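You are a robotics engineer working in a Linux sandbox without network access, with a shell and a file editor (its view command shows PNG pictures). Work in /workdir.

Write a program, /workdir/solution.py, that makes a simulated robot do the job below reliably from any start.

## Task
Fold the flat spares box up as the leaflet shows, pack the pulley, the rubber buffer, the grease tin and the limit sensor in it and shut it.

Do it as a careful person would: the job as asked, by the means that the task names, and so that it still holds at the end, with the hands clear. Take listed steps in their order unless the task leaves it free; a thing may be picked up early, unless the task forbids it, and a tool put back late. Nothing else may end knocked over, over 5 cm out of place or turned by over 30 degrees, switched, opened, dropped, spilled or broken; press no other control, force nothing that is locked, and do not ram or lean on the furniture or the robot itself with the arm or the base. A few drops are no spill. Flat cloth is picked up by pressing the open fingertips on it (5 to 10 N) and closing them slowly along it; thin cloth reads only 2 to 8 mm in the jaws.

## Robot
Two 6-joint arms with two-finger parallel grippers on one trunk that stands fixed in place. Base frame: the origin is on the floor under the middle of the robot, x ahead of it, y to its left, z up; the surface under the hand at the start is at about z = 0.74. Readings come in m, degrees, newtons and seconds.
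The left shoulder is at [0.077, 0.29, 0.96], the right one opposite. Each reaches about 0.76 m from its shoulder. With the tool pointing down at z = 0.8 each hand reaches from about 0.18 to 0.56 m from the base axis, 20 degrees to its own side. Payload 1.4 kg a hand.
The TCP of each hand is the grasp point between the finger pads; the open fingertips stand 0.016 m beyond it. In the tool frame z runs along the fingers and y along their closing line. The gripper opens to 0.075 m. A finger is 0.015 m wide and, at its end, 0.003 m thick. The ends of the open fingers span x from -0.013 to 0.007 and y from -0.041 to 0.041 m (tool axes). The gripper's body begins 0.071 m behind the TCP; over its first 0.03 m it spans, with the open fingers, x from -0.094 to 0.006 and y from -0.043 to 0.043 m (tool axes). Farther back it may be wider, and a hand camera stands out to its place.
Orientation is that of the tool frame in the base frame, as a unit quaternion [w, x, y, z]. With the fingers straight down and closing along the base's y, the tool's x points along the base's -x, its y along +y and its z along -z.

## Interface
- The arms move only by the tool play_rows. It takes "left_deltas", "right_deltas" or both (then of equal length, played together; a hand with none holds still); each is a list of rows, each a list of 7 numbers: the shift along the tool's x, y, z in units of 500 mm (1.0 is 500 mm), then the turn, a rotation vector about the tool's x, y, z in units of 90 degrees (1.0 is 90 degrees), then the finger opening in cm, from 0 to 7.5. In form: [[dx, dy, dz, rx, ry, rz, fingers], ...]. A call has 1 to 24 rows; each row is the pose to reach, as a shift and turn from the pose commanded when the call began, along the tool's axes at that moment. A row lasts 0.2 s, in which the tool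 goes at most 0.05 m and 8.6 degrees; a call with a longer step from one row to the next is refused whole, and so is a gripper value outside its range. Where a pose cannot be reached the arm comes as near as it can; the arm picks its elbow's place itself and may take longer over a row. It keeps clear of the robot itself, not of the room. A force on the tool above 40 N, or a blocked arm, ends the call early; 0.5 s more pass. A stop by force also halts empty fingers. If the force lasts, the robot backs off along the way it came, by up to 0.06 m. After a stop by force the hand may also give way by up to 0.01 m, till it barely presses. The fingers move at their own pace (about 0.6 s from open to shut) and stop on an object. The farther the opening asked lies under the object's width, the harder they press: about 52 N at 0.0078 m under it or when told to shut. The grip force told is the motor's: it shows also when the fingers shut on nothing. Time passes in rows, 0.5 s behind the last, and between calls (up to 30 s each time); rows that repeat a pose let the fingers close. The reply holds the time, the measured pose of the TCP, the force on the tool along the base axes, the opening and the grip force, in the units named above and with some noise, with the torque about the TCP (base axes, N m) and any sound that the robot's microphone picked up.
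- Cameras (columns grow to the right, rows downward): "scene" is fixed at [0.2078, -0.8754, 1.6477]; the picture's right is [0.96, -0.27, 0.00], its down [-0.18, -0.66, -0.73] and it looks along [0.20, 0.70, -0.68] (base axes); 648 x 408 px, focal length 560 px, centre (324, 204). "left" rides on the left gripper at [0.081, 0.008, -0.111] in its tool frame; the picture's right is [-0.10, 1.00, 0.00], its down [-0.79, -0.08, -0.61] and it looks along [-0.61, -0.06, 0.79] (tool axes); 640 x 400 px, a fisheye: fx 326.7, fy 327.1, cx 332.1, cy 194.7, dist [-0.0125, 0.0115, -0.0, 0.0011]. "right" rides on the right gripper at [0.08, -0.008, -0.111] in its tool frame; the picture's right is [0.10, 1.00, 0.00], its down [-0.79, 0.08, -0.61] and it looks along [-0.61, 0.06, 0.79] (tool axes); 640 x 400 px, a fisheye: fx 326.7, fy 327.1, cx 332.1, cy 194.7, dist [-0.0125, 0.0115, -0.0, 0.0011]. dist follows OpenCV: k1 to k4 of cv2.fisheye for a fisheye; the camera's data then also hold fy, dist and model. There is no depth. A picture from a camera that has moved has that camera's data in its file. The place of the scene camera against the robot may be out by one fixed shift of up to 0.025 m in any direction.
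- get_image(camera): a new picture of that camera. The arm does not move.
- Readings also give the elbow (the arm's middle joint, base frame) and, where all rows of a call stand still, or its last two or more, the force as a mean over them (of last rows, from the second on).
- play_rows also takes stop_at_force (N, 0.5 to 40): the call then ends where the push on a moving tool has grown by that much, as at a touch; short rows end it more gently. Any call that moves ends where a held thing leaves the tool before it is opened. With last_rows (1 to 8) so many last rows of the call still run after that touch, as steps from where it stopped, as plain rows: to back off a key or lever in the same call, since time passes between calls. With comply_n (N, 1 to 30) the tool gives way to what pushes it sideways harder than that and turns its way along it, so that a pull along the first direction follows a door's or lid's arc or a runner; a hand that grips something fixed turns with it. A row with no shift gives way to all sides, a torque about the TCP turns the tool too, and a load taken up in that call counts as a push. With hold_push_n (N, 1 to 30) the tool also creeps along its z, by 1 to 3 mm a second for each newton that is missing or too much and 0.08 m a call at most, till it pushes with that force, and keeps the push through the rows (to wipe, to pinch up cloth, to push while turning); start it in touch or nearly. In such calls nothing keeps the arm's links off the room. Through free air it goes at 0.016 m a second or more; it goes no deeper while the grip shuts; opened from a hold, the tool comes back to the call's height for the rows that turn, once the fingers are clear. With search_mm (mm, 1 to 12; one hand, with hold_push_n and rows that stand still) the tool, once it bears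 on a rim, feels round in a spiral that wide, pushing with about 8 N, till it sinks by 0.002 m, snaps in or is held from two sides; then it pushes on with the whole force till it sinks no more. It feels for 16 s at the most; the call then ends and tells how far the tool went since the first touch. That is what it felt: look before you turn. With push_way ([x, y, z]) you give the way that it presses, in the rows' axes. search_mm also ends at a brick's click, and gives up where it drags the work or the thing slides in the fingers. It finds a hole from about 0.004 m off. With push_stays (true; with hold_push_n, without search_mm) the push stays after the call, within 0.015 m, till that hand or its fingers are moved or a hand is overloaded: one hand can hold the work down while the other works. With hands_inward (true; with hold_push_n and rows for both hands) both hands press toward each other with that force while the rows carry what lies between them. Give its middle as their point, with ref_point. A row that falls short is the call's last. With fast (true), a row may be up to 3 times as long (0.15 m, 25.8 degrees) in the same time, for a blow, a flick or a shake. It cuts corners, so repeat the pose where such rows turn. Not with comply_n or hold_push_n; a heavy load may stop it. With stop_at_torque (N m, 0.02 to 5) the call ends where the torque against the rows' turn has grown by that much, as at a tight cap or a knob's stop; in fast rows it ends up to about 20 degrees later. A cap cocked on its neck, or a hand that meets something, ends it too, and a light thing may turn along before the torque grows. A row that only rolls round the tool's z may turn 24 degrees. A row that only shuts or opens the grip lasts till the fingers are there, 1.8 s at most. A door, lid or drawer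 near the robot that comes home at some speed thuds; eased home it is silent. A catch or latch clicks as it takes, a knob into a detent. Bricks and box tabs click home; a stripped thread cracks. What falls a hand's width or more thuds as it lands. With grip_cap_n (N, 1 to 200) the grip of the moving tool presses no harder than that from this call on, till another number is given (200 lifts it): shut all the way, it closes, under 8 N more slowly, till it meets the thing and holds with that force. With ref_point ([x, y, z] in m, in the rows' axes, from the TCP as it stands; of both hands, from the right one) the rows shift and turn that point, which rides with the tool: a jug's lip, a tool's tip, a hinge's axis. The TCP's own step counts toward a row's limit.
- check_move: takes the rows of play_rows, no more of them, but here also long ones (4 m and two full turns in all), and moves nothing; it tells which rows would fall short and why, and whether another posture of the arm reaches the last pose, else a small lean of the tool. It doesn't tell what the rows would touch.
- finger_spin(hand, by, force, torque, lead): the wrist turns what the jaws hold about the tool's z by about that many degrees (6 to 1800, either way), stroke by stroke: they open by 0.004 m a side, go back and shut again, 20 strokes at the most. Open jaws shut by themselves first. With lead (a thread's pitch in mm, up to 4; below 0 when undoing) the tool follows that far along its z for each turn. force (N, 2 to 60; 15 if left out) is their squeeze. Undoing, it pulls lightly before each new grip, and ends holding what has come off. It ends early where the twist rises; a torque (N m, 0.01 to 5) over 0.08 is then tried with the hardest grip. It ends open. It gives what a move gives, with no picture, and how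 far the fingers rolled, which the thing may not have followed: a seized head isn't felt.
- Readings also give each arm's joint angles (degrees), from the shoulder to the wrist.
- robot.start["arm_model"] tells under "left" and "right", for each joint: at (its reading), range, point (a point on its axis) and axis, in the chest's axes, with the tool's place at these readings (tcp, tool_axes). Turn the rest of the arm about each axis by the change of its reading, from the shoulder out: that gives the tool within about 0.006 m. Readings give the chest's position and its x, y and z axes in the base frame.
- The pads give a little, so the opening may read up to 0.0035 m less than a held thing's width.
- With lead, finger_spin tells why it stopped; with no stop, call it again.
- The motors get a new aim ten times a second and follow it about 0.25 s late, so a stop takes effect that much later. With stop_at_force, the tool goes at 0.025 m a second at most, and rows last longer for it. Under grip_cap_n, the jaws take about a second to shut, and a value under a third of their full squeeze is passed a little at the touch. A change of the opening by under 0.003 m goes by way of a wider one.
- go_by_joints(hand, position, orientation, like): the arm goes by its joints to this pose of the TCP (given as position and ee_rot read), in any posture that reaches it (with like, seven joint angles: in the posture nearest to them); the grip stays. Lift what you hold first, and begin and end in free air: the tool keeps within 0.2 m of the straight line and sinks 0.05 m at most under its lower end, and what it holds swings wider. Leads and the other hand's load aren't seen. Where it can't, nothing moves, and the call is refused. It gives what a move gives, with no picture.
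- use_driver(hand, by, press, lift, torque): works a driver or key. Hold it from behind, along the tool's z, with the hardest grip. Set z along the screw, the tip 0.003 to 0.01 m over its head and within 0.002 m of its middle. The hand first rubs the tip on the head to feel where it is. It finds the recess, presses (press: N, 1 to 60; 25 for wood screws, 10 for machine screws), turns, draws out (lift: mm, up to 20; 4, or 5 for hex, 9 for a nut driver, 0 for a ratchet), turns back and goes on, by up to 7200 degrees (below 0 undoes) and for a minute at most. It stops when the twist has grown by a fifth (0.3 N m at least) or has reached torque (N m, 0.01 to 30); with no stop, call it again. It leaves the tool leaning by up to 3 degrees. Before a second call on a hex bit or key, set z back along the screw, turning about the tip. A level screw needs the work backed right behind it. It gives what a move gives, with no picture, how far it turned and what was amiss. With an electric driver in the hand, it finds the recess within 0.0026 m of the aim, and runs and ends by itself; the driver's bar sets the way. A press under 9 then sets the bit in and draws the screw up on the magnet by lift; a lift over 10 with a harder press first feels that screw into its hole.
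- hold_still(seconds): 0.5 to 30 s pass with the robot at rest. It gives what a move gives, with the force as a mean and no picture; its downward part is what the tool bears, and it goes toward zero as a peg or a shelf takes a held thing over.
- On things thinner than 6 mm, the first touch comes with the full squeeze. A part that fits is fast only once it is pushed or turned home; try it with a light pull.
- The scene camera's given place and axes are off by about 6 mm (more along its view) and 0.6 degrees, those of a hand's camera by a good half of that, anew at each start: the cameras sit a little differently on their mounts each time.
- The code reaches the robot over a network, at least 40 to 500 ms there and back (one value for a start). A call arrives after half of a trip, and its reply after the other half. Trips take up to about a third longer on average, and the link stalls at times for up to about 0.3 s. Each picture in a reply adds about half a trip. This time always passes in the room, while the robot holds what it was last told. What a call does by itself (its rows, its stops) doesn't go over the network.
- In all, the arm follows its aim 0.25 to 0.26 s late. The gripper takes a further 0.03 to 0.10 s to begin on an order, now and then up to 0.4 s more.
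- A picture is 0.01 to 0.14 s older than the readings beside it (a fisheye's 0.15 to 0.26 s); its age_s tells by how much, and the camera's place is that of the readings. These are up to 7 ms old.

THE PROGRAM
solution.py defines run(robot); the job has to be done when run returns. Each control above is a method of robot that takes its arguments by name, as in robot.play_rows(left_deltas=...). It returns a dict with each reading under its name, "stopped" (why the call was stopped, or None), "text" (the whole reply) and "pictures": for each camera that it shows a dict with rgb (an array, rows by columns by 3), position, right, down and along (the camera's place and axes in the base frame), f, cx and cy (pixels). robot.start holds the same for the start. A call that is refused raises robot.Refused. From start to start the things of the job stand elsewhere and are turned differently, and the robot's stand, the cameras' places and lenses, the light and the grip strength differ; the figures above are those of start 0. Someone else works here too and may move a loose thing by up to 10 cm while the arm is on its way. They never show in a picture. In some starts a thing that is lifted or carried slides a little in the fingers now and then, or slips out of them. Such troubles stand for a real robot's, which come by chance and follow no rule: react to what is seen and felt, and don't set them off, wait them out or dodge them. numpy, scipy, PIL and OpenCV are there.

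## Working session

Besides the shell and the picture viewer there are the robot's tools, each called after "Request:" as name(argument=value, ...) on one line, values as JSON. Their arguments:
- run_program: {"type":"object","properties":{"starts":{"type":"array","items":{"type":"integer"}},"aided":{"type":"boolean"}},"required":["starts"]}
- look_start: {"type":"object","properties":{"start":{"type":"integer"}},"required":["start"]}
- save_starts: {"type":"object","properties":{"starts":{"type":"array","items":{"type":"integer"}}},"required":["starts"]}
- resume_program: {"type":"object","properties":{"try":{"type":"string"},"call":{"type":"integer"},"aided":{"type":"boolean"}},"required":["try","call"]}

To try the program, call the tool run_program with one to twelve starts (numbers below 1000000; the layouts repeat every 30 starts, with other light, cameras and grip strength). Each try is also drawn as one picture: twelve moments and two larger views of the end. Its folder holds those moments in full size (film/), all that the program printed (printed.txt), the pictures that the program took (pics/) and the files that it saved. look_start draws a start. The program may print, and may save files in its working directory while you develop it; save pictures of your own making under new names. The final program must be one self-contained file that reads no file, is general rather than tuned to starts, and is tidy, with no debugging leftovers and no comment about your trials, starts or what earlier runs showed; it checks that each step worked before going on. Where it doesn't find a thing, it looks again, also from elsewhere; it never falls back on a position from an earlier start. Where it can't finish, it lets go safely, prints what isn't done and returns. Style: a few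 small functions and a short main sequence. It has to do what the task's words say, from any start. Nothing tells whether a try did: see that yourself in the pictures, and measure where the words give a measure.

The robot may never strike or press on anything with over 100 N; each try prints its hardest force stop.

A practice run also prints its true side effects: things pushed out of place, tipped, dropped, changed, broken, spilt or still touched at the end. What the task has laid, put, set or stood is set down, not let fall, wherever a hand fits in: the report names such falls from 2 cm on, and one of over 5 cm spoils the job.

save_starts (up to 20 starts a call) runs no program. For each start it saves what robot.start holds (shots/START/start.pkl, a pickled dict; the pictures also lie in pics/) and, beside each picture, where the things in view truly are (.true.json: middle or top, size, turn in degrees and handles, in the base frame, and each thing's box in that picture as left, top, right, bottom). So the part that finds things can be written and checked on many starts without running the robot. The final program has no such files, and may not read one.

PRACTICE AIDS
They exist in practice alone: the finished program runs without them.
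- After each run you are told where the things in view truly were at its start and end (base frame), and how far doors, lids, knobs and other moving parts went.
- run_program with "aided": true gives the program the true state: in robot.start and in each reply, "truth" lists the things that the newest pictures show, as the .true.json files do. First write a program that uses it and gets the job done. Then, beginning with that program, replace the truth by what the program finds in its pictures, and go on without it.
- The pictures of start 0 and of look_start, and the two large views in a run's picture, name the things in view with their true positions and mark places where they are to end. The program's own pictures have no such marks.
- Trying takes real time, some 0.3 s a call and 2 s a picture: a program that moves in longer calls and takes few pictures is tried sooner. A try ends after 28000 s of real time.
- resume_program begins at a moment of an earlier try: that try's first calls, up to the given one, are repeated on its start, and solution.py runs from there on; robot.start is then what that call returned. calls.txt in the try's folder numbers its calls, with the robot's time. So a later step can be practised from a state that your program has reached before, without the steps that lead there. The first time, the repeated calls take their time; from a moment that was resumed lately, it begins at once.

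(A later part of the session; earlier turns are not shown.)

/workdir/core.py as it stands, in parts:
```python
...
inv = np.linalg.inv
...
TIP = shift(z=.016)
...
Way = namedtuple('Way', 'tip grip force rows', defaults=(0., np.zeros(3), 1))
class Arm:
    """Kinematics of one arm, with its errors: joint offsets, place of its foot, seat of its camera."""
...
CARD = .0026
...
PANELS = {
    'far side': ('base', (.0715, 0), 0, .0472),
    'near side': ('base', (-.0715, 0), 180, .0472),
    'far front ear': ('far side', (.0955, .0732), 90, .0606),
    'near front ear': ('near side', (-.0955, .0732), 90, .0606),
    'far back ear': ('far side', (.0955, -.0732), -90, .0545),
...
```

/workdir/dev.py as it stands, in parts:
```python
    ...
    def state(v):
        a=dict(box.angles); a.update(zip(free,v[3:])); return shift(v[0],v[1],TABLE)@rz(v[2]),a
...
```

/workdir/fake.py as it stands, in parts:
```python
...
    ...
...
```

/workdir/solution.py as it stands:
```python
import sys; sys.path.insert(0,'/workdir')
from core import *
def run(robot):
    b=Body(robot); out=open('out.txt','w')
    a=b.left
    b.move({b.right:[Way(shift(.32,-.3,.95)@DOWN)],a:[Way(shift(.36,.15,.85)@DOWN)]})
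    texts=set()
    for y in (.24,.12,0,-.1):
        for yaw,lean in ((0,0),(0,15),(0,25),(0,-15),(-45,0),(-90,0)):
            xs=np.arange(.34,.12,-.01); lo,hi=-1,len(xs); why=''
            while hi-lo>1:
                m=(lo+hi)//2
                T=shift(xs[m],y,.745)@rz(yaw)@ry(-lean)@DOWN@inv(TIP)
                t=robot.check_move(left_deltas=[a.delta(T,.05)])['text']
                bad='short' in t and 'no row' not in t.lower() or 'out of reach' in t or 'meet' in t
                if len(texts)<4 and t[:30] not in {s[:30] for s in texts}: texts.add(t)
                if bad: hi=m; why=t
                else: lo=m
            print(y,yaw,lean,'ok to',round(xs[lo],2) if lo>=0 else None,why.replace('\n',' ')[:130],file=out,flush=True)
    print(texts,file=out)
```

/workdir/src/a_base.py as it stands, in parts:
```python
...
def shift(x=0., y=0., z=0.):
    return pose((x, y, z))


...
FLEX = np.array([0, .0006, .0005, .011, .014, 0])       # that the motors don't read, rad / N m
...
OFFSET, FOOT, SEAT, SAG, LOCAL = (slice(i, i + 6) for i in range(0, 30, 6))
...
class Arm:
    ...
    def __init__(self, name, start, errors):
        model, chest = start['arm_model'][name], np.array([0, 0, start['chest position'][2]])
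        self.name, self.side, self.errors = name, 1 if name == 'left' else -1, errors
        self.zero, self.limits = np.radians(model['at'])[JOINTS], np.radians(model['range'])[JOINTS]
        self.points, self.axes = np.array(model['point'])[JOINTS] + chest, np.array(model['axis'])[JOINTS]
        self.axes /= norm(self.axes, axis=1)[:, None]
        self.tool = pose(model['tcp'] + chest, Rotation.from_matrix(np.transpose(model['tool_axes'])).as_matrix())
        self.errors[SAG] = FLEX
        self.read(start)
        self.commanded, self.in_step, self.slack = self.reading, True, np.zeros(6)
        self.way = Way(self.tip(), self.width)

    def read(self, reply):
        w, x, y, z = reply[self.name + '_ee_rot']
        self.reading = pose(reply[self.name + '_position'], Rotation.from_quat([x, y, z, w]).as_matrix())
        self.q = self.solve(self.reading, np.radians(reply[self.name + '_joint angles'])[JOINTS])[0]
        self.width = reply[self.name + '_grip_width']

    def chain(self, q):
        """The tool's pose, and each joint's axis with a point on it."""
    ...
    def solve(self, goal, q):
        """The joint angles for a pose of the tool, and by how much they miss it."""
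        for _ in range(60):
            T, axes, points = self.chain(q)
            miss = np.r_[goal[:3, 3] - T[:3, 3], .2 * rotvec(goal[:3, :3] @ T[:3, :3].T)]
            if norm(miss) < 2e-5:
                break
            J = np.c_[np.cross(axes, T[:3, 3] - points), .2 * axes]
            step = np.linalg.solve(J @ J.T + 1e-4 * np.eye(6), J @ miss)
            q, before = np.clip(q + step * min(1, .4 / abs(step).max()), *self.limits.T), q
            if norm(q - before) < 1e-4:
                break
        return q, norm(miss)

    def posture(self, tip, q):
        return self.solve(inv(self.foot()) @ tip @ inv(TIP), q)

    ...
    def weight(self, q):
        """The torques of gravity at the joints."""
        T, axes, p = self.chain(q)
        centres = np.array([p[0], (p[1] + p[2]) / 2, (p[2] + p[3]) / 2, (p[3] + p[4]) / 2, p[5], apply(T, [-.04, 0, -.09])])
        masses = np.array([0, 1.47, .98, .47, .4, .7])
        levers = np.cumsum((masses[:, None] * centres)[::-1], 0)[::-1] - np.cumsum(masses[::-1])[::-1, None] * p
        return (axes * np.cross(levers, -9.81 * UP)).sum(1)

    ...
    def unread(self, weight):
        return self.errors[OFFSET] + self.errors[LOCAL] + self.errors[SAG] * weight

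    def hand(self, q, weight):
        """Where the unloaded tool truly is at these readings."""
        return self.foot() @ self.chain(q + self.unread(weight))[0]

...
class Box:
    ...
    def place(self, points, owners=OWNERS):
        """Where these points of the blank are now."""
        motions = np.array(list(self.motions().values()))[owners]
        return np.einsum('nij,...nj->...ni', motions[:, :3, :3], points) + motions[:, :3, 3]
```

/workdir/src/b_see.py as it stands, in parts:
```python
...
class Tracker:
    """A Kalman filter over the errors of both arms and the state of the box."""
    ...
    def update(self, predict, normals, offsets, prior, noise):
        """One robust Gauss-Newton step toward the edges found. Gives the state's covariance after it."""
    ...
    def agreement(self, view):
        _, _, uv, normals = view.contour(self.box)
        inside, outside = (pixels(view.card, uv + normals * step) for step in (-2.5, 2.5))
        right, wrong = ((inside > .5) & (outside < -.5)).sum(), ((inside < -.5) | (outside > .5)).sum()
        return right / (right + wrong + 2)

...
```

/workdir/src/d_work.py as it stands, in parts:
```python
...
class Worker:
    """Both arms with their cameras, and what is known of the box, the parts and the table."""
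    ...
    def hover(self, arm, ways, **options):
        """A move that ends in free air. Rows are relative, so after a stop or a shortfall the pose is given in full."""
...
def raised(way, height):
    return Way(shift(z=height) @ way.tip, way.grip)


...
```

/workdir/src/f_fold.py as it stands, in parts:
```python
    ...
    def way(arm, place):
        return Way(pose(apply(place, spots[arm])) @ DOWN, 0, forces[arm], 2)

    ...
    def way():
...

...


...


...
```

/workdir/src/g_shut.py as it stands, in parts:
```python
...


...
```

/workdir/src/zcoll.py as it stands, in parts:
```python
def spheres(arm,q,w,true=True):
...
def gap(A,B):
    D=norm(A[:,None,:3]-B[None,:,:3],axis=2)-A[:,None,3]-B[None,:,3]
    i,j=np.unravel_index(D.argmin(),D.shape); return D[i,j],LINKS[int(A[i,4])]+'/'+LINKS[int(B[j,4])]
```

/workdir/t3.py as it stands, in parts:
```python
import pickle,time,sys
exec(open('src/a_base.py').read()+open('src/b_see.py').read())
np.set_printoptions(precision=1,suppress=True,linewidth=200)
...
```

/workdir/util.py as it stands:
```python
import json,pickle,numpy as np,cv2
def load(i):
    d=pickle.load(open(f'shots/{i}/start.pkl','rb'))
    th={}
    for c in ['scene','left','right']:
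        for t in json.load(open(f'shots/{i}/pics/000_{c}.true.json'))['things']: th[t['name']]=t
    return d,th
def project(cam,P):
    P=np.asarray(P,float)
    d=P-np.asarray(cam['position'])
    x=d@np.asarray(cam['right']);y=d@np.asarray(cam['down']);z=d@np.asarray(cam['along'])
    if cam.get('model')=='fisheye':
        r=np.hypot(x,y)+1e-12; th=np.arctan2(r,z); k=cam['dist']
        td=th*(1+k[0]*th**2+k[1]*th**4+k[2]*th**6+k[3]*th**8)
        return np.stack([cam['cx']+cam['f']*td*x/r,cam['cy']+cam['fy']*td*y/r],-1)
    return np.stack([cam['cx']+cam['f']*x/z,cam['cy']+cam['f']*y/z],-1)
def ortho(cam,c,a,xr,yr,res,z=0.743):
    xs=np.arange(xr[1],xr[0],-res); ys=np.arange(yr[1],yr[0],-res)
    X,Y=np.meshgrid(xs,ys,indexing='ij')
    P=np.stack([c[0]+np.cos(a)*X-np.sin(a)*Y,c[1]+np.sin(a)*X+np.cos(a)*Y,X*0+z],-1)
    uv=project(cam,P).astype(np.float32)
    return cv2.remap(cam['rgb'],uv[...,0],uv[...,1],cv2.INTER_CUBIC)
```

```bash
        bot.move({arm: [way(arm, goal)] for arm in spots})
    rest = {arm: Way(shift(*arm.tip()[:2, 3], TABLE + CARD) @ DOWN, 0, -5 * UP, 2) for arm in spots}
    bot.move({arm: [way, Way(way.tip, rows=2), raised(way, .09)] for arm, way in rest.items()})
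    bot.box.state[:3] = *goal[:2, 3], bearing(goal[:, 0])
    for arm in spots:
        bot.look(arm)


def place_blank(bot):
    """Brings the blank square before the robot, with table all round it for the fingers."""
    goal = pose(nearest_room(bot.free & (GRID[..., 0] > .18), np.array([.32, .03]), .14, .12, .3, .195))
    clear_way(bot, goal)
    insist('the blank could not be slid into place', lambda: lies_at(bot.box, goal), lambda: drag_blank(bot, goal))


def hold_down(bot, arm, place, lean, force):
    def way():
        return Way(bot.box.pose @ shift(*place) @ rx(lean) @ DOWN, 0, -force * UP, 3)

    bot.go(arm, backed(way(), .07))
    bot.look(arm)
    bot.move({arm: [backed(way(), .02), raised(way(), -.001), raised(way(), -.001), way()]}, speed=.08)


def let_up(bot, arm):
    bot.move({arm: [Way(arm.way.tip, rows=2), backed(arm.way, .07)]}, settle=0)


def wall_grip(place, height, opening):
    return Way(place @ shift(0, .073, height) @ DOWN, opening)


def slide_box(bot, goal):
    """Takes the box by its front wall and slides it; the left hand keeps hold."""
    arm = bot.left
    bot.go(arm, wall_grip(bot.box.pose, .08, .04))
    bot.look(arm)
    bot.move({arm: [wall_grip(bot.box.pose, .06, .04), wall_grip(bot.box.pose, .025, .04)]})
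    bot.move({arm: [wall_grip(bot.box.pose, .025, 0)]}, settle=3, grip_cap_n=25)
    bot.move({arm: [wall_grip(goal, .025, 0)]}, speed=.1, settle=2)
    bot.box.state[:3] = *goal[:2, 3], bearing(goal[:, 0])


def release_wall(bot):
    free = Way(bot.left.way.tip, .04, rows=3)
    bot.hover(bot.left, [free, raised(free, .06)], grip_cap_n=200)
    bot.look(bot.left)


# ---------------------------------------------------------------- folding

# How a hand works on a panel: its place along the crease, its turn and roll, how far the edge is pried up, the
# crease's moment, how far the panel is bent, and the angles between which it has to come to rest.
Fold = namedtuple('Fold', 'along turn roll pried moment top least most')
FOLDS = {
    'inner wall': Fold(0, 0, 0, 44, 0, 0, 0, 0),
    'far side': Fold(-.04, 0, -14, 30, .2, 150, 62, 80),
    'near side': Fold(.04, 180, 14, 30, .2, 150, 62, 80),
    'far wing': Fold(.038, 180, 24, 30, .26, 168, 84, 96),
    'near wing': Fold(-.038, 0, -24, 30, .26, 168, 84, 96),
    'flap': Fold(0, 180, 0, 30, .125, 110, 45, 65),
}


def fold_frame(box, name):
    return box.pose @ CREASES[name] @ shift(x=FOLDS[name].along)


def outer_finger(box, name, y, z, lead, opening):
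    """The hand's pose with its outer fingertip at (y, z) from a crease, and lower than the inner one by `lead`."""
    fold = FOLDS[name]
    return fold_frame(box, name) @ shift(0, y, z) @ rx(-lead) @ shift(y=-opening / 2) @ ry(fold.roll) @ rz(fold.turn) @ DOWN


def over_panel(box, name):
    """From where the lifted edge of a panel shows against the table."""
    return Way(outer_finger(box, name, PANELS[name].length + .03, .045, 14, .06), .06)


def pry(bot, arm, name, lead):
    """Pinches a flat panel lightly between its edge and its crease and tips it up. Gives the excess of the grip's width."""
    box, fold, length = bot.box, FOLDS[name], PANELS[name].length
    opening = min(.075, length + .028)
    touch = Way(outer_finger(box, name, length + .008, -CARD / 2, lead, opening), opening)
    press = touch._replace(force=-17 * UP, rows=2)
    bot.hover(arm, [raised(touch, .02)], grip_cap_n=10)
    bot.move({arm: [touch, press]}, speed=.06)
    bot.move({arm: [press._replace(grip=0, rows=1)]}, settle=2)
    width = arm.width
    if -.008 < width - length < .012:
        frame = fold_frame(box, name)
        pivot = frame @ shift(0, length - width - .001, CARD / 2)
        start = frame @ shift(y=length - width / 2) @ rx(-np.degrees(CARD / width)) @ ry(fold.roll) @ rz(fold.turn) @ DOWN
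        bot.move({arm: [Way(pivot @ rx(angle) @ inv(pivot) @ start, 0, -13 * UP) for angle in np.linspace(0, fold.pried, 6)[1:]]})
    free = Way(arm.way.tip, min(.075, arm.width + .014), rows=2)
    clear = Way(outer_finger(box, name, length + .012, .04, 0, free.grip), free.grip)
    bot.hover(arm, [free._replace(force=.7 * arm.way.force, rows=1), free, clear, over_panel(box, name)], grip_cap_n=200)
    bot.look(arm, {name: 8})
    return width - length


def lift_edge(bot, arm, name):
    """Pries until a fingertip fits under the edge; a grip that ends too wide or too narrow corrects the hand's tilt."""
    lead = 4.4
    bot.go(arm, over_panel(bot.box, name))
    bot.look(arm, {name: bot.box[name]})
    for _ in range(10):
        if bot.box[name] > (5.5 if name == 'inner wall' else 7.5):
            return
        lead += np.clip(160 * (pry(bot, arm, name, lead) + .0025), -2, 2)
    raise Unfinished(f'the edge of the {name} could not be lifted')


def sweep(bot, arm, name):
    """Gets a fingertip under the lifted edge and bends the panel far past upright, since card springs back."""
    box, fold, length, start = bot.box, FOLDS[name], PANELS[name].length, bot.box[name]
    bite, opening = np.clip(length * sin(start), .003, .011), .05

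    def at(y, z, lead, force=(0, 0, 0), rows=1):
        return Way(outer_finger(box, name, y, z, lead, opening), opening, fold_frame(box, name)[:3, :3] @ force, rows)

    def way(angle, back=0., up=0., push=1):
        outward, onward = rx(angle)[:3, 1], rx(angle)[:3, 2]
        moment = fold.moment * np.interp(angle, [0, 20, 90], [0, .65, .8]) * np.clip((angle - start) / 15, 0, 1)
        force = onward * moment / length - outward * np.interp(angle, [20, 50, 80], [6, 4, 0])
        return at(length * cos(angle) + CARD / 2 * sin(angle) + back,
                  length * sin(angle) - np.interp(angle, [start, max(60, start + 1)], [bite, .012]) + up,
                  np.interp(angle, [60, 120], [8, 3]), force * push)

    bot.hover(arm, [way(start, .007, .025, 0)])
    bot.braced(arm, [way(start, .007, -.001, 0), way(start, 0, -.001, 0), way(start, 0, -.001)._replace(rows=2)], speed=.06)
    bot.braced(arm, [way(angle) for angle in np.linspace(start, 90, 11)[1:]])
    if fold.top < 120:
        bot.braced(arm, [way(97), way(fold.top - 6)], settle=2)
        bot.braced(arm, [way(90, push=0), way(70, push=0), way(55, .006, .035, 0)])
    else:
        y, z, push = -.6 * length, .52 * length, .83 * fold.moment / length
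        ways = [at(-.3 * length, .66 * length, 4, (0, -1.3 * push, -1), 2)]
        for _ in range(3):
            bot.braced(arm, ways + [at(y, z, 3, (0, -push, -3), 2)])
            lag = (inv(fold_frame(box, name)) @ arm.tip())[1, 3] + opening / 2 - y
            ways, push = [], push + np.clip(300 * lag, -3, 3)
            if lag < .004:
                break
        low = y * np.tan(np.radians(fold.top)) + CARD / 2
        bot.braced(arm, [at(y, z, 3, (0, -push, -3), 2), at(y, low, 3, (0, -.6 * push, -9), 4)], settle=2)
        bot.braced(arm, [at(y, z, 3, rows=3), at(0, .7 * length, 5, rows=2), at(.012, length + .025, 5)])
    bot.look(arm, {name: (fold.least + fold.most) / 2})


def raise_panel(bot, arm, name):
    def act():
        if bot.box[name] < 40:
            lift_edge(bot, arm, name)
        sweep(bot, arm, name)

    insist(f'the {name} is not up', lambda: bot.box[name] > FOLDS[name].least, act, 4)


def fold_sides(bot):
    """The inner wall's edge is pried up first, while there is still room for the hand."""
    hold_down(bot, bot.right, (0, -.16, CARD), 15, 14)
    lift_edge(bot, bot.left, 'inner wall')
    let_up(bot, bot.right)
    hold_down(bot, bot.right, (-.008, -.05, CARD), 18, 20)
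    for name in ('far side', 'near side'):
        raise_panel(bot, bot.left, name)
    let_up(bot, bot.right)


def push_ear(bot, arm, name):
    """Takes an ear round with the closed fingers; its side gives way a little."""
    box, side, start = bot.box, PANELS[name].parent, bot.box[name]
    far, front = 1 if 'far' in name else -1, 1 if 'front' in name else -1

    def way(angle, back=0., up=0., push=1):
        ear = box.crease(name, {side: np.interp(angle, [30, 110], [box[side], 88])}) @ rx(angle)
        tip = pose(apply(ear, (far * .002, .036, -.0063 - back)) + up * UP, box.pose[:3, :3]) @ rx(-10 * front) @ rz(20 * front)
        return Way(tip @ DOWN, 0, ear[:3, 2] * push * np.clip((angle - start) / 20, 0, 1))

    bot.go(arm, way(start, .018, .05, 0))
    bot.look(arm, {side: box[side]})
    bot.move({arm: [way(start, .018, 0, 0)] + [way(angle) for angle in np.linspace(start, 138, 11)]}, speed=.1, settle=2)
    bot.hover(arm, [way(angle, push=0) for angle in (120, 105, 90)] + [way(90, .004, .06, 0)], speed=.1)
    bot.look(arm, {name: 70, side: box[side] - 3})


def fold_ears(bot):
    def fold_pair(arm, end):
        for name in (f'far {end} ear', f'near {end} ear'):
            insist(f'the {name} is not in', lambda: bot.box[name] > 52, lambda: push_ear(bot, arm, name))

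    bot.park(bot.right)
    hold_down(bot, bot.left, (0, .055, CARD), -18, 14)
    fold_pair(bot.right, 'back')
    let_up(bot, bot.left)
    bot.go(bot.left, Way(bot.box.pose @ shift(.09, .12, .09) @ rx(-10) @ DOWN))
    hold_down(bot, bot.right, (0, -.03, CARD), 15, 18)
    fold_pair(bot.left, 'front')


def wall_edge(wall, roll):
    """The inner wall's edge and the way it folds, in the frame of the front wall's crease; `roll` is over both upper creases."""
    inner = rx(wall) @ shift(y=.0471) @ rx(roll / 2) @ shift(y=.0069) @ rx(roll / 2)
    return apply(inner, (0, .0458, -CARD / 2)), inner[:3, 2]


def raise_front_wall(bot):
    """Curls the front wall up from its free edge."""
    box, arm, opening = bot.box, bot.left, .025

    def way(wall, roll, back=0., up=0., push=1):
        frame, (edge, onward), slope = box.crease('front wall'), wall_edge(wall, roll), wall + roll
        bite = np.clip(wall_edge(*start)[0][2], .003, .011)
        force = onward * np.interp(roll - start[1], [0, 25], [0, 2.4]) - rx(slope)[:3, 1] * np.interp(slope, [40, 100, 130], [4, 2, 0])
        tip = pose(edge - bite * rx(max(slope, 70))[:3, 1] + (0, back, up)) @ rx(-np.interp(slope, [60, 150], [20, 8]))
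        return Way(frame @ tip @ shift(y=-opening / 2) @ DOWN, opening, frame[:3, :3] @ force * push)

    start = box['front wall'], 2 * box['inner wall']
    bot.go(arm, way(*start, .02, .05, 0))
    bot.look(arm, {'inner wall': box['inner wall']})
    start = box['front wall'], 2 * box['inner wall']
    bot.braced(arm, [way(*start, .012, .02, 0), way(*start, .012, -.001, 0), way(*start, 0, -.001, 0),
                     way(*start, 0, -.001)._replace(rows=2)], speed=.06)
    curl = [(start[0] + 1, start[1] + 8), (3, 32), (5, 45), (7, 60), (10, 75), (15, 90), (25, 100), (40, 102), (55, 100)]
    bot.braced(arm, [way(*angles) for angles in curl if sum(angles) > sum(start)], speed=.1)
    bot.braced(arm, [way(*angles, push=0) for angles in ((50, 80), (40, 60), (30, 45))] + [way(25, 40, .02, .04, 0)])
    bot.look(arm, {'front wall': 25, 'inner wall': 22})


def pinch_side(bot, name):
    """The right hand sets a side upright and holds it. Gives the way points to let go by."""
    arm, far = bot.right, 1 if 'far' in name else -1

    def way(out, height, opening, rows=1):
        return Way(bot.box.pose @ shift(far * (.0715 + out), -.05, height) @ ry(-2 * far) @ rx(22) @ rz(90) @ DOWN, opening, rows=rows)

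    bot.go(arm, way(.006, .075, .045))
    bot.move({arm: [way(.006, .022, .045)]}, speed=.1)
    bot.move({arm: [way(0, .022, 0, 3)]}, settle=2, grip_cap_n=25)
    return [way(.003, .022, .04, 2), way(.003, .075, .04)]


def roll_inner_wall(bot):
    """Stands the front wall up, rolls the inner wall over the ears and pinches the two together."""
    box, arm = bot.box, bot.left
    frame, start = box.crease('front wall'), (box['front wall'], 2 * box['inner wall'])

    def way(wall, roll, lean, opening=None, back=0., up=0., push=1., rows=1):
        (edge, onward), slope = wall_edge(wall, roll), wall + roll
        finger = edge - .011 * rx(max(slope, 75))[:3, 1] + (0, np.interp(slope, [120, 180], [.003, 0]) + back, up)
        opening = opening or (CARD / 2 - finger[1]) / cos(lean)
        force = onward * push * np.interp(slope, [50, 80, 120, 160, 200, 230], [0, 1.2, 1.5, 2.8, 2.8, 0])
        return Way(frame @ pose(finger) @ rx(-lean) @ shift(y=opening / 2) @ DOWN, opening, frame[:3, :3] @ force, rows)

    def astride(opening, height, rows=2):
        return Way(frame @ shift(0, (CARD - opening) / 2, height - CARD / 2) @ DOWN, opening, rows=rows)

    bot.go(arm, way(*start, 25, .06, .025, .03, 0))
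    bot.braced(arm, [way(*start, 25, .06, .015, 0, 0)] + [way(*angles, 25, .055) for angles in np.linspace(start, (78, 65), 5)], speed=.08)
    bot.braced(arm, [way(82, 78, 24, .05, push=1.4), way(86, 88, 22, .045, push=2, rows=2)], speed=.06)
    let_up(bot, bot.right)
    bot.move({bot.right: pinch_side(bot, 'far side')}, grip_cap_n=200)
    release = pinch_side(bot, 'near side')
    bot.move({arm: [way(90, roll, lean, rows=2) for roll, lean in ((95, 21), (105, 18), (120, 13), (135, 7))]
              + [astride(.034, .012), astride(.034, .003)]}, speed=.06)
    bot.move({arm: [astride(.011, .003, 4), Way(astride(.011, .003).tip)]}, settle=2, grip_cap_n=30)
    bot.move({bot.right: release, arm: [astride(.011, .003)._replace(grip=.03), astride(.03, .08)]}, grip_cap_n=200)
    bot.park(bot.right)
    bot.look(arm, {'front wall': 90, 'inner wall': 90, **{name: 90 for name in PANELS if 'side' in name or 'front ear' in name}})


def seat_tabs(bot):
    """Presses on the wall's top till the tabs click into their slots."""
    top = Way(bot.box.pose @ shift(0, .07, .051) @ rz(-90) @ DOWN)
    bot.go(bot.left, raised(top, .025))
    bot.move({bot.left: [top] + [Way(top.tip, 0, -force * UP, 3) for force in (6, 14, 22)]}, speed=.06)
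    bot.hover(bot.left, [top._replace(rows=2), raised(top, .05)])
    bot.look(bot.left)


def fold_front(bot):
    box = bot.box
    insist('the front wall is not up', lambda: box['front wall'] + 2 * box['inner wall'] > 50, lambda: raise_front_wall(bot))
    roll_inner_wall(bot)
    seat_tabs(bot)


def fold_lid_flaps(bot):
    """The tuck flap is bent less than the wings: its spring against the front wall is what keeps the lid shut."""
    slide_box(bot, pose(nearest_room(bot.free & (GRID[..., 0] > .2), np.array([bot.box['x'], .11]), .125, .1, .3, .095)))
    release_wall(bot)
    hold_down(bot, bot.left, (0, -.152, CARD), -26, 18)
    for name in ('far wing', 'near wing', 'flap'):
        raise_panel(bot, bot.right, name)
    let_up(bot, bot.left)
    bot.park(bot.right)


def crease_back_ear(bot, name):
    """Now that the sides are fast, bends a back ear right over so that it stays square."""
    box, arm, start = bot.box, bot.right, bot.box[name]

    def way(angle, back=0., up=0., push=1):
        ear = box.crease(name) @ rx(angle)
        place = apply(ear, (0, .04, -CARD / 2 - np.interp(angle, [90, 170], [.004, .008]) - back)) + up * UP
        return Way(pose(place, box.pose[:3, :3]) @ rx(22) @ ry(-22 if 'far' in name else 0) @ DOWN, 0,
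                   ear[:3, 2] * push * np.interp(angle, [start, 150, 170], [0, 1.2, 2.5]))

    bot.go(arm, way(start, .015, .05, 0))
    bot.look(arm)
    bot.move({arm: [way(start, .015, 0, 0)] + [way(angle) for angle in np.linspace(start, 174, 9)]}, speed=.1, settle=2)
    bot.hover(arm, [way(angle, push=0) for angle in (153, 131, 110)] + [way(110, .004, .05, 0)], speed=.1)
    bot.look(arm, {name: 90})


def ready_to_pack(bot):
    slide_box(bot, pose(nearest_room(bot.free, np.array([.335, 0]), .08, .08, .28, .1)))
    for name in ('far back ear', 'near back ear'):
        crease_back_ear(bot, name)
    bot.park(bot.right)
    release_wall(bot)
E
cat > src/g_shut.py <<'E'


# ---------------------------------------------------------------- shutting the lid

def lid_frame(back, lid):
    """The lid in the frame of the back wall's crease."""
    return rx(back) @ shift(y=.0471) @ rx(lid)


def lift_lid(bot):
    """Lifts the lid by its flap and lowers it again, so that it stays a little off the table."""
    box, arm = bot.box, bot.right

    def way(back, lid, tilt, opening=0., pull=0, rows=1):
        frame = box.crease('back wall')
        tip = pose(apply(lid_frame(back, lid), (0, .143, 0))) @ rx(tilt) @ shift(z=.02) @ rz(180) @ DOWN
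        return Way(frame @ tip, opening, (frame @ rx(back))[:3, 1] * pull, rows)

    bot.go(arm, raised(way(box['back wall'], box['lid'], 0, .04), .045))
    bot.look(arm)
    start = box['back wall'], box['lid'], 0
    bot.move({arm: [raised(way(*start, .04), .025), way(*start, .04)]})
    bot.move({arm: [way(*start)]}, settle=3, grip_cap_n=20)
    bot.move({arm: [way(*angles, pull=1) for angles in ((8, 2, 10), (18, 4, 20), (28, 6, 26), (38, 8, 26), (48, 10, 22))]
              + [way(34, 8, 25), way(20, 4, 20)]}, speed=.1)
    bot.hover(arm, [way(16, 3, 15, .06, rows=3), raised(way(16, 3, 10, .06), .05)], grip_cap_n=200)
    bot.look(arm, {'back wall': 12})


def on_lid(box, slope, reach, opening=.02, force=(0, 0, 0), rows=1, lean=42, back=89):
    """The right hand's outer finger on the sloping lid, `reach` from its crease."""
    finger = apply(lid_frame(back, 180 - slope - back), (0, reach, -CARD / 2))
    tip = box.crease('back wall') @ pose(finger) @ rx(-lean) @ shift(y=-opening / 2) @ rz(180) @ DOWN
    return Way(tip, opening, box.pose[:3, :3] @ force, rows)


def on_flap(box, slope, angle, reach=.024, out=0., push=0., rows=1):
    """The left hand's closed fingers on the outside of the flap."""
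    crease = box.crease('back wall')
    flap = crease @ lid_frame(89, 91 - slope) @ shift(y=.143) @ rx(angle)
    place = apply(flap, (0, reach, -CARD / 2 - .0035 * abs(sin(angle - slope - 38)) - out))
    return Way(pose(place, crease[:3, :3]) @ rx(38) @ rz(180) @ DOWN, 0, flap[:3, 2] * push, rows)


def swing_lid(bot):
    """Takes the back wall and the lid over with a finger under the lid's end, then holds the lid near its crease."""
    box, arm = bot.box, bot.right
    frame, start = box.crease('back wall'), (box['back wall'], box['lid'])

    def way(back, lid, away=0., bite=.032, push=.8):
        panel = lid_frame(back, lid)
        finger = apply(panel, (0, .143, -CARD / 2)) + (0, away, 0) - bite * rx(max(back + lid, 50))[:3, 1]
        return Way(frame @ pose(finger) @ rx(-40) @ shift(y=-.0375) @ rz(180) @ DOWN, .075, (frame @ panel)[:3, 2] * push)

    bot.hover(arm, [way(*start, .04, -.03, 0), way(*start, .016, .03, 0)])
    arc = [(start[0] + 8, start[1] + 2), (45, 5), (60, 7), (77, 9), (88, 16), (90, 26), (90, 38), (90, 48)]
    bot.move({arm: [way(*angles) for angles in arc]}, speed=.1)
    bot.move({arm: [on_lid(box, 35, .108, .04, lean=45, back=90), on_lid(box, 30, .105, lean=45, back=90),
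                    on_lid(box, 30, .055)]}, speed=.08)


def tuck_flap(bot):
    """The left hand bends the flap in behind the front wall while the right one presses the lid down."""
    box, left, right = bot.box, bot.left, bot.right

    def lid(slope, push, press, rows, back=89):
        return on_lid(box, slope, .055, force=(0, push, -press), rows=rows, back=back)

    wall = left.way.tip
    bot.hover(left, [Way(wall, rows=2), Way(shift(0, .01, .004) @ wall), Way(shift(0, .045, .02) @ wall)])
    bot.move({right: [lid(19, 0, 2, 3)]}, speed=.06)
    bot.look(left, {'back wall': 89, 'lid': 70})
    bot.hover(left, [on_flap(box, 19, 57, out=.025)])
    bot.move({left: [on_flap(box, 19, angle, push=push) for angle, push in ((57, 0), (75, 1.4), (95, 3), (112, 4.2))],
              right: [lid(19, 0, 2, 4), lid(19, 3, 4, 4)]}, speed=.04, settle=2)
    bot.move({left: [on_flap(box, 9, 109, .017, push=5, rows=6)], right: [lid(9, 4, 9, 6)]}, speed=.04, settle=2)
    flap = left.way.tip
    bot.move({left: [Way(shift(0, .012, .004) @ flap, rows=2), Way(shift(0, .06, .04) @ flap)], right: [lid(8, 1, 4, 3)]}, speed=.06)
    bot.move({right: [lid(0, 3, 9, 4, 90)]}, speed=.06, settle=2)
    bot.hover(right, [raised(right.way, .07)], speed=.05)
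    bot.look(left, {'back wall': 88, 'lid': 93, 'flap': 85})


def shut(bot):
    box = bot.box
    bot.park(bot.right)
    hold_down(bot, bot.left, (0, .072, .0497), -46, 9)
    insist('the lid could not be lifted', lambda: box['back wall'] + box['lid'] > 7, lambda: lift_lid(bot))
    swing_lid(bot)
    tuck_flap(bot)


# ---------------------------------------------------------------- the job

def let_go(bot):
    """Eases off, opens a little and takes both hands up and aside."""
    bot.move({arm: [Way(arm.way.tip, arm.width + .01, rows=3), raised(Way(arm.way.tip, arm.width + .01), .06)]
              for arm in bot.arms}, grip_cap_n=200)
    for arm in bot.arms:
        bot.park(arm)


STEPS = [survey, place_blank, fold_sides, fold_ears, fold_front, fold_lid_flaps, ready_to_pack, pack, shut]


def run(robot):
    bot = Worker(robot)
    for number, step in enumerate(STEPS):
        try:
            step(bot)
        except (Unfinished, robot.Refused) as trouble:
            print(f'Stopped: {trouble}. Not done:', ', '.join(left.__name__.replace('_', ' ') for left in STEPS[number:]))
            break
    let_go(bot)
E
python3 - <<'E'
s=open('/workdir/src/b_see.py').read()
a=s.index('    def find_blank')
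s=s[:a]+'''    def calibrate(self, views):
        """Finds the flat blank and fits the arms' errors to all views of it. Tells whether they agree."""
        tries, before = [], (self.state.copy(), self.spread.copy())
        for heading in range(-180, 180, 60):
            self.box.state[:3] = .35 - .06 * sin(heading), .06 * cos(heading), heading
            tries.append((self.search(views[:4]), *self.box.state[:3]))
        self.box.state[:3] = max(tries)[1:]
        self.doubt_box(.03, np.full(len(STATE) - 3, .3))
        for view in sorted(views, key=lambda view: -view.overlap(self.box.place(FACES))):
            self.doubt_posture(view)
            self.follow(view, (40, 20, 10, 5, 3))
        if np.median([self.agreement(view) for view in views]) > .8:
            return True
        self.state[:], self.spread = before
        return False

    def track(self, view, moved):
        """Follows the box into a new view, searching more widely as long as it doesn't agree."""
        self.doubt_posture(view)
        self.doubt_box(.004, [10 if name in moved else 3 if self.box[name] > 5 else .7 for name in STATE[3:]])
        state, spread = self.state.copy(), self.spread
        for scale in (0, .3, 1):
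            if scale:
                self.search([view], scale)
            self.follow(view, (16, 8))
            for name in moved:
                self.scan([view], name, self.box[name] + np.arange(-90, 40, 3)[::-1].clip(-self.box[name]), 12)
            self.state[:60], self.spread = state[:60], spread
            if self.follow(view, (8, 4, 3)) > .75:
                return True
            self.state[:], self.spread = state, spread
        return False
'''
s=s.replace('''    def doubt_posture(self, arm, change):
        """The local part of an arm's errors fades as its joints turn."""
        local, kept = np.arange(60)[self.ARMS[arm.name]][LOCAL], np.exp(-.1 - norm(change))
''','''    def doubt_posture(self, view):
        """The local part of an arm's errors fades as its joints turn."""
        name = view.arm.name
        local, kept = np.arange(60)[self.ARMS[name]][LOCAL], np.exp(-.1 - norm(view.q - self.postures[name]))
        self.postures[name] = view.q
''').replace('''        self.box = Box(self.state[self.BOX])
''','''        self.box, self.postures = Box(self.state[self.BOX]), dict.fromkeys(self.ARMS, 0)
''').replace("self.arm, self.lens, self.q, self.weight = arm, picture, arm.q, arm.weight(arm.q)","self.arm, self.lens, self.q, self.width, self.weight = arm, picture, arm.q, arm.width, arm.weight(arm.q)").replace("view.arm.width / 2","view.width / 2")
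open('/workdir/src/b_see.py','w').write(s)
E
cat > fake.py <<'E'
# kinematic dry run: reach and gaps between the arms for a given work place
import pickle,sys,glob,inspect
exec(''.join(open(f).read() for f in sorted(glob.glob('src/[a-g]_*.py'))))
exec(open('src/coll.py').read())
from util import load
S,th=load(26)
class Fake(Worker):
    def __init__(s):
        super().__init__(type('R',(),dict(start=S))); s.log={}
        for a in s.arms: a.errors[:]=0
    def tag(s):
        fs=[f for f in inspect.stack(0) if f.function not in ('tag','move','hover','go','braced','insist','<lambda>','act','<genexpr>')]
        return fs[0].function+' '+str(fs[0].frame.f_locals.get('name',''))
    def move(s,plans,speed=.2,settle=1,**kw):
        paths={}
        for a,ways in plans.items():
            q=a.q; out=[]
            for w in ways:
                n=max(w.rows,steps(a.way.tip,w.tip,speed*.2,8))
                for k in range(n):
                    T=between(a.way.tip,w.tip,(k+1)/n); q,m=a.posture(T,q); out.append((q,w.grip,m,T))
                a.way=w
            paths[a]=out
        L=s.log.setdefault(s.tag(),[0,1,'',1,9])
        for k in range(max(map(len,paths.values()))):
            for a,p in paths.items():
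                a.q,a.width,m,T=p[min(k,len(p)-1)]; L[0]=max(L[0],m); mg=np.minimum(a.q-a.limits[:,0],a.limits[:,1]-a.q); 
                if mg.min()<L[4]: L[4]=mg.min(); L[5:]=[a.name[0]+str(mg.argmin()+1)]
                c=apply(T,(.086,0,-.134)); L[3]=min(L[3],max(c[0]-.19,c[2]-TABLE-.122))
            g=gap(*[spheres(a,a.q,a.width) for a in s.arms])
            if g[0]<L[1]: L[1:3]=g
        for a in plans:
            if kw.get('grip_cap_n',200)<100 or a.width==0: a.width=max(a.width,.043) if 'pry' in s.tag() or 'pick' in s.tag() or 'carry' in s.tag() else a.width
        return True
    def look(s,arm,expected=()):
        for n in expected: s.box[n]=expected[n]
        return True
    def view(s,arm): return None
def dry(x,y,sel):
    b=Fake(); b.box.state[:3]=x,y,0; b.free=np.uint8(GRID[...,0]>x-.142)
    look_around(b,VIEWPOINTS)
    for st in STEPS[2:]:
        if st is not pack: st(b)
    print('==',x,y)
    for k,L in b.log.items():
        if L[0]>.001 or L[1]<.015 or L[3]<0 or L[4]<.07: print(f'  {k:32} miss {L[0]*1000:.0f} gap {L[1]*1000:.0f} {L[2]} body {L[3]*1000:.0f} limit {np.degrees(L[4]):.0f} {L[5]}')
if __name__=='__main__':
    for a in sys.argv[1:]: dry(*eval(a),None)
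E
sed -e '1d' -e 's/T,J,p=arm.chain(q); ax=J\[3:\].T/T,ax,p=arm.chain(q)/' -e 's/arm.foot(arm.errors)/arm.foot()/' -e '/^def true_q/,$d' -e 's/PART\b/LINKS/g' coll.py > src/coll.py; mv src/coll.py src/zcoll.py; sed -i 's#src/coll.py#src/zcoll.py#' fake.py
time python3 fake.py .32,.03 .40,.03 .35,-.02
```

```text
== 0.32 0.03
  pry far side                     miss 0 gap 2 body/body body 176 limit 18 l4
  sweep far side                   miss 0 gap 6 body/body body 36 limit 37 l4
  pry near side                    miss 0 gap 5 body/body body 24 limit 32 l3
  sweep near side                  miss 0 gap 13 body/body body 14 limit 34 l3
  pry flap                         miss 0 gap 7 wrist/wrist body 48 limit 37 r4
== 0.4 0.03
  hold_down                        miss 300 gap 132 body/body body 62 limit 0 l2
  let_up                           miss 284 gap -18 forearm/finger body 116 limit 0 l2
  lift_edge far side               miss 30 gap 35 body/wrist body 124 limit 0 l4
  pry far side                     miss 308 gap 28 body/wrist body 256 limit 0 l4
  sweep far side                   miss 308 gap 43 forearm/finger body 116 limit 0 l2
  lift_edge near side              miss 311 gap -29 forearm/finger body 64 limit 0 l2
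  pry near side                    miss 293 gap -33 forearm/finger body 64 limit 0 l2
  sweep near side                  miss 303 gap -33 forearm/finger body 94 limit 0 l2
  fold_ears                        miss 308 gap 191 forearm/body body 124 limit 0 l2
  push_ear far front ear           miss 302 gap 73 camera/finger body 166 limit 0 l2
  push_ear near front ear          miss 293 gap 50 forearm/body body 31 limit 0 l2
  raise_front_wall                 miss 292 gap 56 forearm/body body 99 limit 0 l2
  roll_inner_wall                  miss 286 gap 67 forearm/body body 124 limit 0 l2
  seat_tabs                        miss 309 gap 233 forearm/finger body 125 limit 0 l2
  slide_box                        miss 306 gap 234 forearm/finger body 62 limit 0 l2
  release_wall                     miss 288 gap 241 forearm/body body 62 limit 0 l2
  lift_edge far wing               miss 0 gap 102 forearm/finger body 115 limit 1 r4
  sweep far wing                   miss 249 gap 93 forearm/finger body 124 limit 0 l2
  sweep near wing                  miss 249 gap 104 forearm/finger body 110 limit 0 l2
  sweep flap                       miss 249 gap 80 forearm/finger body 124 limit 0 l2
  tuck_flap                        miss 274 gap 132 camera/finger body 62 limit 0 l2
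== 0.35 -0.02
  hold_down                        miss 300 gap 137 body/body body 58 limit 0 l2
  let_up                           miss 277 gap -31 forearm/finger body 66 limit 0 l2
  lift_edge far side               miss 48 gap 37 body/wrist body 83 limit 1 l4
  pry far side                     miss 10 gap 2 body/body body 206 limit 0 l4
  sweep far side                   miss 305 gap 33 forearm/finger body 66 limit 0 l2
  lift_edge near side              miss 304 gap -31 forearm/finger body 38 limit 0 l2
  pry near side                    miss 286 gap -32 forearm/finger body 36 limit 0 l2
  sweep near side                  miss 301 gap -32 forearm/finger body 44 limit 0 l2
  park                             miss 0 gap 7 forearm/finger body 68 limit 35 r4
  fold_ears                        miss 301 gap 180 camera/finger body 80 limit 0 l2
  push_ear far front ear           miss 298 gap 60 camera/finger body 116 limit 0 l2
  push_ear near front ear          miss 298 gap 37 forearm/body body 31 limit 0 l2
  raise_front_wall                 miss 296 gap 47 forearm/body body 74 limit 0 l2
  roll_inner_wall                  miss 286 gap 71 forearm/body body 74 limit 0 l2
  seat_tabs                        miss 306 gap 160 forearm/finger body 91 limit 0 l2
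  slide_box                        miss 303 gap 165 forearm/finger body 58 limit 0 l2
  release_wall                     miss 288 gap 239 forearm/body body 58 limit 0 l2
  sweep far wing                   miss 238 gap 69 forearm/finger body 74 limit 0 l2
  sweep near wing                  miss 238 gap 97 forearm/finger body 60 limit 0 l2
  sweep flap                       miss 238 gap 78 forearm/finger body 74 limit 0 l2
  tuck_flap                        miss 274 gap 131 camera/finger body 58 limit 0 l2
real	0m13.120s
user	0m12.482s
sys	0m0.215s
```

```bash
cd /workdir; python3 - <<'E'
s=open('src/f_fold.py').read()
s=s.replace("return Way(outer_finger(box, name, PANELS[name].length + .03, .045, 14, .06), .06)","return Way(outer_finger(box, name, PANELS[name].length + .008, .05, 0, .06) @ shift(x=.035), .06)")
s=s.replace("""    clear = Way(outer_finger(box, name, length + .012, .04, 0, free.grip), free.grip)
    bot.hover(arm, [free._replace(force=.7 * arm.way.force, rows=1), free, clear, over_panel(box, name)], grip_cap_n=200)""","""    bot.hover(arm, [free._replace(force=.7 * arm.way.force, rows=1), free, raised(free, .025), over_panel(box, name)],
              grip_cap_n=200)""")
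open('src/f_fold.py','w').write(s)
from fake import *
b=Fake(); a=b.left; np.set_printoptions(precision=1,suppress=True,linewidth=200)
print(np.degrees(a.limits).T,np.degrees(a.zero)); 
for q3 in range(0,181,15):
    q=a.zero.copy(); q[2]=np.radians(q3); T,ax,p=a.chain(q); print(q3,round(norm(p[3]-p[1]),3),end='; ')
print()
for x in (.5,.55,.6,.7): 
    q,m=a.posture(shift(x,0,.745)@DOWN,a.zero); print(x,np.degrees(q),m)
E
```

```text
[[-148.  -88.    2.  -88.    2. -118.]
 [ 173.  118.  175.   88.  178.  118.]] [14.7 11.3 93.1 75.1 90.5 14.2]
0 0.512; 15 0.516; 30 0.511; 45 0.497; 60 0.475; 75 0.444; 90 0.406; 105 0.361; 120 0.31; 135 0.254; 150 0.193; 165 0.129; 180 0.063; 
0.5 [31.8 80.1 24.9 73.2 90.  32. ] 0.03031319376901018
0.55 [29.3 80.2 24.9 70.9 90.  29.7] 0.06500765783435573
0.6 [27.1 86.2 12.6 68.6 90.  28.2] 0.08572973085288459
0.7 [23.6 88.5  9.  69.  90.1 24.6] 0.16540785467313374
```

```bash
cd /workdir; python3 - <<'E'
s=open('src/a_base.py').read()
s=s.replace("J @ J.T + 1e-4 * np.eye(6)","J @ J.T + (2e-5 + .2 * norm(miss) * min(norm(miss), .2) + .02 * norm(miss)) * np.eye(6)").replace("(2e-5 + .2 * norm(miss) * min(norm(miss), .2) + .02 * norm(miss))","(2e-5 + .1 * norm(miss))")
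s=s.replace("""        self.errors[SAG] = FLEX
""","""        self.limits[2, 0] = np.radians(16)      # the elbow stays short of straight
        self.errors[SAG] = FLEX
""")
open('src/a_base.py','w').write(s)
E
time python3 fake.py .31,.0 .40,.03 .40,-.01 .35,-.02
```

```text
== 0.31 0.0
  pry far side                     miss 0 gap 2 body/body body 166 limit 45 l4
  sweep far side                   miss 0 gap 6 body/body body 26 limit 36 l4
  pry near side                    miss 0 gap 5 body/body body 22 limit 39 l3
  sweep near side                  miss 0 gap 13 body/body body 4 limit 39 l3
  pry flap                         miss 0 gap 5 wrist/wrist body 45 limit 32 r4
== 0.4 0.03
  pry far side                     miss 0 gap 2 body/body body 256 limit 29 l4
  sweep far side                   miss 0 gap 6 body/body body 116 limit 15 l4
  pry near side                    miss 0 gap 5 body/body body 112 limit 29 l4
  sweep near side                  miss 0 gap 13 body/body body 94 limit 46 l3
  pry flap                         miss 0 gap 13 wrist/wrist body 89 limit 24 r4
== 0.4 -0.01
  pry inner wall                   miss 0 gap 107 wrist/body body 89 limit 1 l4
  pry far side                     miss 0 gap 2 body/body body 256 limit 24 l4
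  sweep far side                   miss 8 gap 6 body/body body 116 limit 0 l3
  pry near side                    miss 0 gap 5 body/body body 112 limit 28 l4
  sweep near side                  miss 0 gap 13 body/body body 94 limit 54 l3
  pry flap                         miss 0 gap 13 wrist/wrist body 89 limit 24 r4
== 0.35 -0.02
  pry far side                     miss 0 gap 2 body/body body 206 limit 36 l4
  sweep far side                   miss 0 gap 6 body/body body 66 limit 25 l4
  pry near side                    miss 0 gap 5 body/body body 62 limit 36 l4
  sweep near side                  miss 0 gap 13 body/body body 44 limit 48 l3
  pry flap                         miss 0 gap 8 wrist/wrist body 57 limit 30 r4
real	0m9.178s
user	0m9.226s
sys	0m0.062s
```

```bash
cd /workdir; python3 - <<'E'
s=open('src/f_fold.py').read()
s=s.replace("Fold(-.04, 0, -14,","Fold(-.044, 0, -17,").replace("Fold(.04, 180, 14,","Fold(.044, 180, 17,").replace("(-.008, -.05, CARD), 18, 20","(-.008, -.052, CARD), 21, 20").replace("(0, -.152, CARD), -26, 18","(0, -.15, CARD), -30, 18")
open('src/f_fold.py','w').write(s)
E
python3 fake.py .31,.0 .40,.0
cat > src/zdev.py <<'E'

# ======== development
import pickle,sys,time,traceback,os
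np.set_printoptions(formatter={'float':lambda v:f'{v:.0f}'},linewidth=250)
TN={k:'flat spares box '+k.replace('far','left').replace('near','right').replace('wing','lid wing').replace('flap','lid flap') for k in PANELS if k!='base'}
SH={k:''.join(w[0] for w in k.split()).upper() if ' ' in k else k for k in PANELS}
SH.update({'front wall':'front','far wing':'Fwing','near wing':'Nwing','back wall':'back','inner wall':'inner','wall top':'top'})
class D: calls=0; out=None; truth={}; fresh={}; gauge=np.zeros(3); mingap=(1,''); looks=[]; fix=False; bot=None; verbose=0
def P(*a): print(D.calls,*a,file=D.out,flush=True)
def caller(depth=2):
    f=sys._getframe(depth)
    while f.f_code.co_name in ('move','hover','go','braced','park','dmove','dlook','look','<lambda>','act','call','note'): f=f.f_back
    return f.f_code.co_name
class Proxy:
    def __init__(s,r): s.r=r; s.start=r.start; s.Refused=r.Refused
    def __getattr__(s,n):
        def call(**kw):
            D.calls+=1
            try: rep=getattr(s.r,n)(**kw)
            except s.r.Refused as e: P('  ! refused',n,str(e)[:150]); raise
            if n=='go_by_joints': P('  ! resync',kw['hand'])
            if n=='get_image':
                D.fresh={t['name']:t for t in rep.get('truth',[])}; D.truth.update(D.fresh)
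            D.reply=rep
            for l in rep['text'].split('\n'):
                if l.strip() and 'joints allow' not in l and not l.startswith(('t:','left_','right_','chest','stops so')): P('  !',caller(),l[:170])
            b=D.bot
            if b and n!='get_image':
                g=gap(*[spheres(a,a.q+a.unread(a.weight(a.q)),a.width) for a in b.arms])
                if g[0]<.006: P(f'  ~ gap {g[0]*1000:.0f} {g[1]}')
            return rep
        return call
def true_angles():
    a={k:D.fresh[n]['now'] for k,n in TN.items() if n in D.fresh}
    if 'inner wall' in a and 'wall top' in a: a['inner wall']=(a['inner wall']+a['wall top'])/2
    else: a.pop('inner wall',None)
    a.pop('wall top',None); return a
def true_pose():
    t=D.fresh.get('flat spares box')
    return None if t is None else np.array([*t['centre'][:2],(t['yaw']+360)%360-180])
_track=Tracker.track
def dtrack(s,view,moved):
    tip=lambda: (inv(s.box.pose)@view.arm.hand(view.q,view.weight)@TIP)[:3,3]
    rec=dict(call=D.calls,tag=caller(),state=s.state.copy(),spread=s.spread.copy(),postures=dict(s.postures),arm=view.arm.name,q=view.q,width=view.width,moved=dict(moved),true=true_angles(),pose=true_pose(),lens={k:v for k,v in view.lens.items() if k!='rgb'})
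    before=tip(); t=time.process_time(); ok=_track(s,view,moved); t=time.process_time()-t; rec['after']=s.state.copy()
    with open('looks.pkl','ab') as f: pickle.dump(rec,f)
    tr=rec['true']; b=s.box
    ang=' '.join(f"{SH[k]}={b[k]:.0f}"+(f"({tr[k]:.0f})" if k in tr else '') for k in STATE[3:] if k in moved or k in tr and abs(tr[k]-b[k])>5)
    tp=rec['pose']; e='' if tp is None else (b.state[:3]-tp-D.gauge)*[1000,1000,1]
    P(rec['tag'],view.arm.name[0],('' if ok else 'LOST ')+f'{s.agreement(view):.2f}',f'd{(tip()-before)*1000}',ang,f'e{e}' if tp is not None and (abs(e).max()>3.5 or D.verbose) else '',f'slow{t:.1f}' if t>1.2 else '')
    if D.fix:
        for k in tr:
            if abs(tr[k]-b[k])>9: b[k]=tr[k]; P('  FIX',k)
    return ok
Tracker.track=dtrack
_pry=pry
def pry(bot,arm,name,lead):
    e=_pry(bot,arm,name,lead); P(f'   pry {name} lead {lead:.1f} excess {e*1000:.1f}'); return e
_move=Worker.move
def dmove(s,plans,*a,**kw):
    r=_move(s,plans,*a,**kw); c=caller()
    if D.verbose is True or D.verbose and c in D.verbose:
        for arm in list(plans)[:2]:
            P('    .',c,arm.name[0],(inv(s.box.pose)@arm.tip())[:3,3]*1000,'lag',(arm.way.tip-arm.tip())[:3,3]*1000,f'w{arm.width*1000:.1f}','F',np.array(D.reply.get(arm.name+'_mean force',D.reply[arm.name+'_force'])))
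    return r
Worker.move=dmove
_pick=pick_up
def pick_up(bot,name):
    r=_pick(bot,name); t=D.truth.get(name)
    P('pick',name,r and f'{r[0].name} h{r[1]:.0f} lean{r[2]} w{r[0].width*1000:.1f}','err',t and (bot.parts[name].place[:2]-t['centre'][:2]-D.gauge[:2])*1000); return r
_carry=carry
def carry(bot,name,*a):
    r=_carry(bot,name,*a); P('carry',name,r); return r
def save(bot,tag):
    arms=[{k:v for k,v in a.__dict__.items() if k!='errors'} for a in bot.arms]
    for a in arms: a['way']=tuple(a['way'])
    pickle.dump(dict(state=bot.tracker.state,spread=bot.tracker.spread,postures=bot.tracker.postures,arms=arms,parts={k:tuple(v) for k,v in bot.parts.items()},free=bot.free,calls=D.calls,gauge=D.gauge,truth=D.truth),open(tag+'.pkl','wb'))
    P('== SAVE',tag,bot.box.state[:3]*[1000,1000,1],f'cpu {time.process_time():.0f}')
def restore(robot,path):
    d=pickle.load(open(path,'rb')); bot=Worker.__new__(Worker); bot.robot=robot; t=bot.tracker=Tracker()
    t.state[:]=d['state']; t.spread=d['spread']; t.postures=d['postures']; bot.box=t.box; bot.arms=[]
    for a,sl in zip(d['arms'],Tracker.ARMS.values()):
        arm=Arm.__new__(Arm); arm.__dict__.update(a); arm.way=Way(*a['way']); arm.errors=t.state[sl]; bot.arms.append(arm)
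    bot.left,bot.right=bot.arms; bot.parts={k:Sighting(*v) for k,v in d['parts'].items()}; bot.free=d['free']; bot.sounds=''
    D.calls=d['calls']; D.gauge=d['gauge']; D.truth=d['truth']; return bot
def after_survey(bot):
    t=D.truth.get('flat spares box')
    if t: D.gauge=bot.box.state[:3]-[*t['centre'][:2],(t['yaw']+360)%360-180]
    P('gauge',D.gauge*[1000,1000,1],{k.split()[-1]:((v.place[:2]-D.truth[k]['centre'][:2]-D.gauge[:2])*1000,round(float(v.score),2)) for k,v in bot.parts.items() if k in D.truth},'edge',GRID[bot.free>0][:,0].min().round(3))
    cv2.imwrite('free.png',bot.free[::-1,::-1]*255)
def dev(robot,steps=None,resume=None):
    D.out=open('out.txt','w'); robot=Proxy(robot); D.truth={t['name']:t for t in robot.start.get('truth',[])}
    if resume:
        import glob
        f=[f for f in glob.glob(f'/workdir/runs/{resume[0]:03d}_*/{resume[1]}.pkl') if f.split('/')[-2].split('_')[1]==os.getcwd().split('_')[-1]]
        bot=restore(robot,(f or glob.glob(f'/workdir/runs/{resume[0]:03d}_*/{resume[1]}.pkl'))[0])
        steps=steps or STEPS[[s.__name__ for s in STEPS].index(resume[1])+1:]
    else: bot=Worker(robot); pickle.dump({k:v for k,v in robot.start.items() if k!='pictures'},open('start.pkl','wb'))
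    D.bot=bot
    try:
        for st in steps or STEPS:
            st(bot)
            if st is survey: after_survey(bot)
            save(bot,st.__name__)
        P('DONE')
    except (Unfinished,robot.Refused) as e: P('UNFINISHED',e)
    except Exception: P('CRASH',traceback.format_exc()[-500:]); return
    let_go(bot)
_view=Worker.view
def dview(s,arm):
    v=_view(s,arm)
    with open('views.pkl','ab') as f: pickle.dump(dict(call=D.calls,tag=caller(),arm=arm.name,q=v.q,width=v.width,state=s.tracker.state.copy(),truth=D.fresh,lens={k:x for k,x in v.lens.items() if k!='rgb'}),f)
    return v
Worker.view=dview
E
cat > mk.sh <<'E'
#!/bin/bash
# mk.sh 'python lines for run'  (no argument: the final program)
cd /workdir
if [ -z "$1" ]; then cat src/[a-g]_*.py > solution.py; else cat src/[a-g]_*.py src/zcoll.py src/zdev.py > solution.py; echo "$1" >> solution.py; fi
python3 -m py_compile solution.py
E
chmod +x mk.sh; ./mk.sh '
def run(robot): D.fix=True; dev(robot)'
```

```text
== 0.31 0.0
== 0.4 0.0
  pry inner wall                   miss 0 gap 108 wrist/body body 89 limit 4 l4
```

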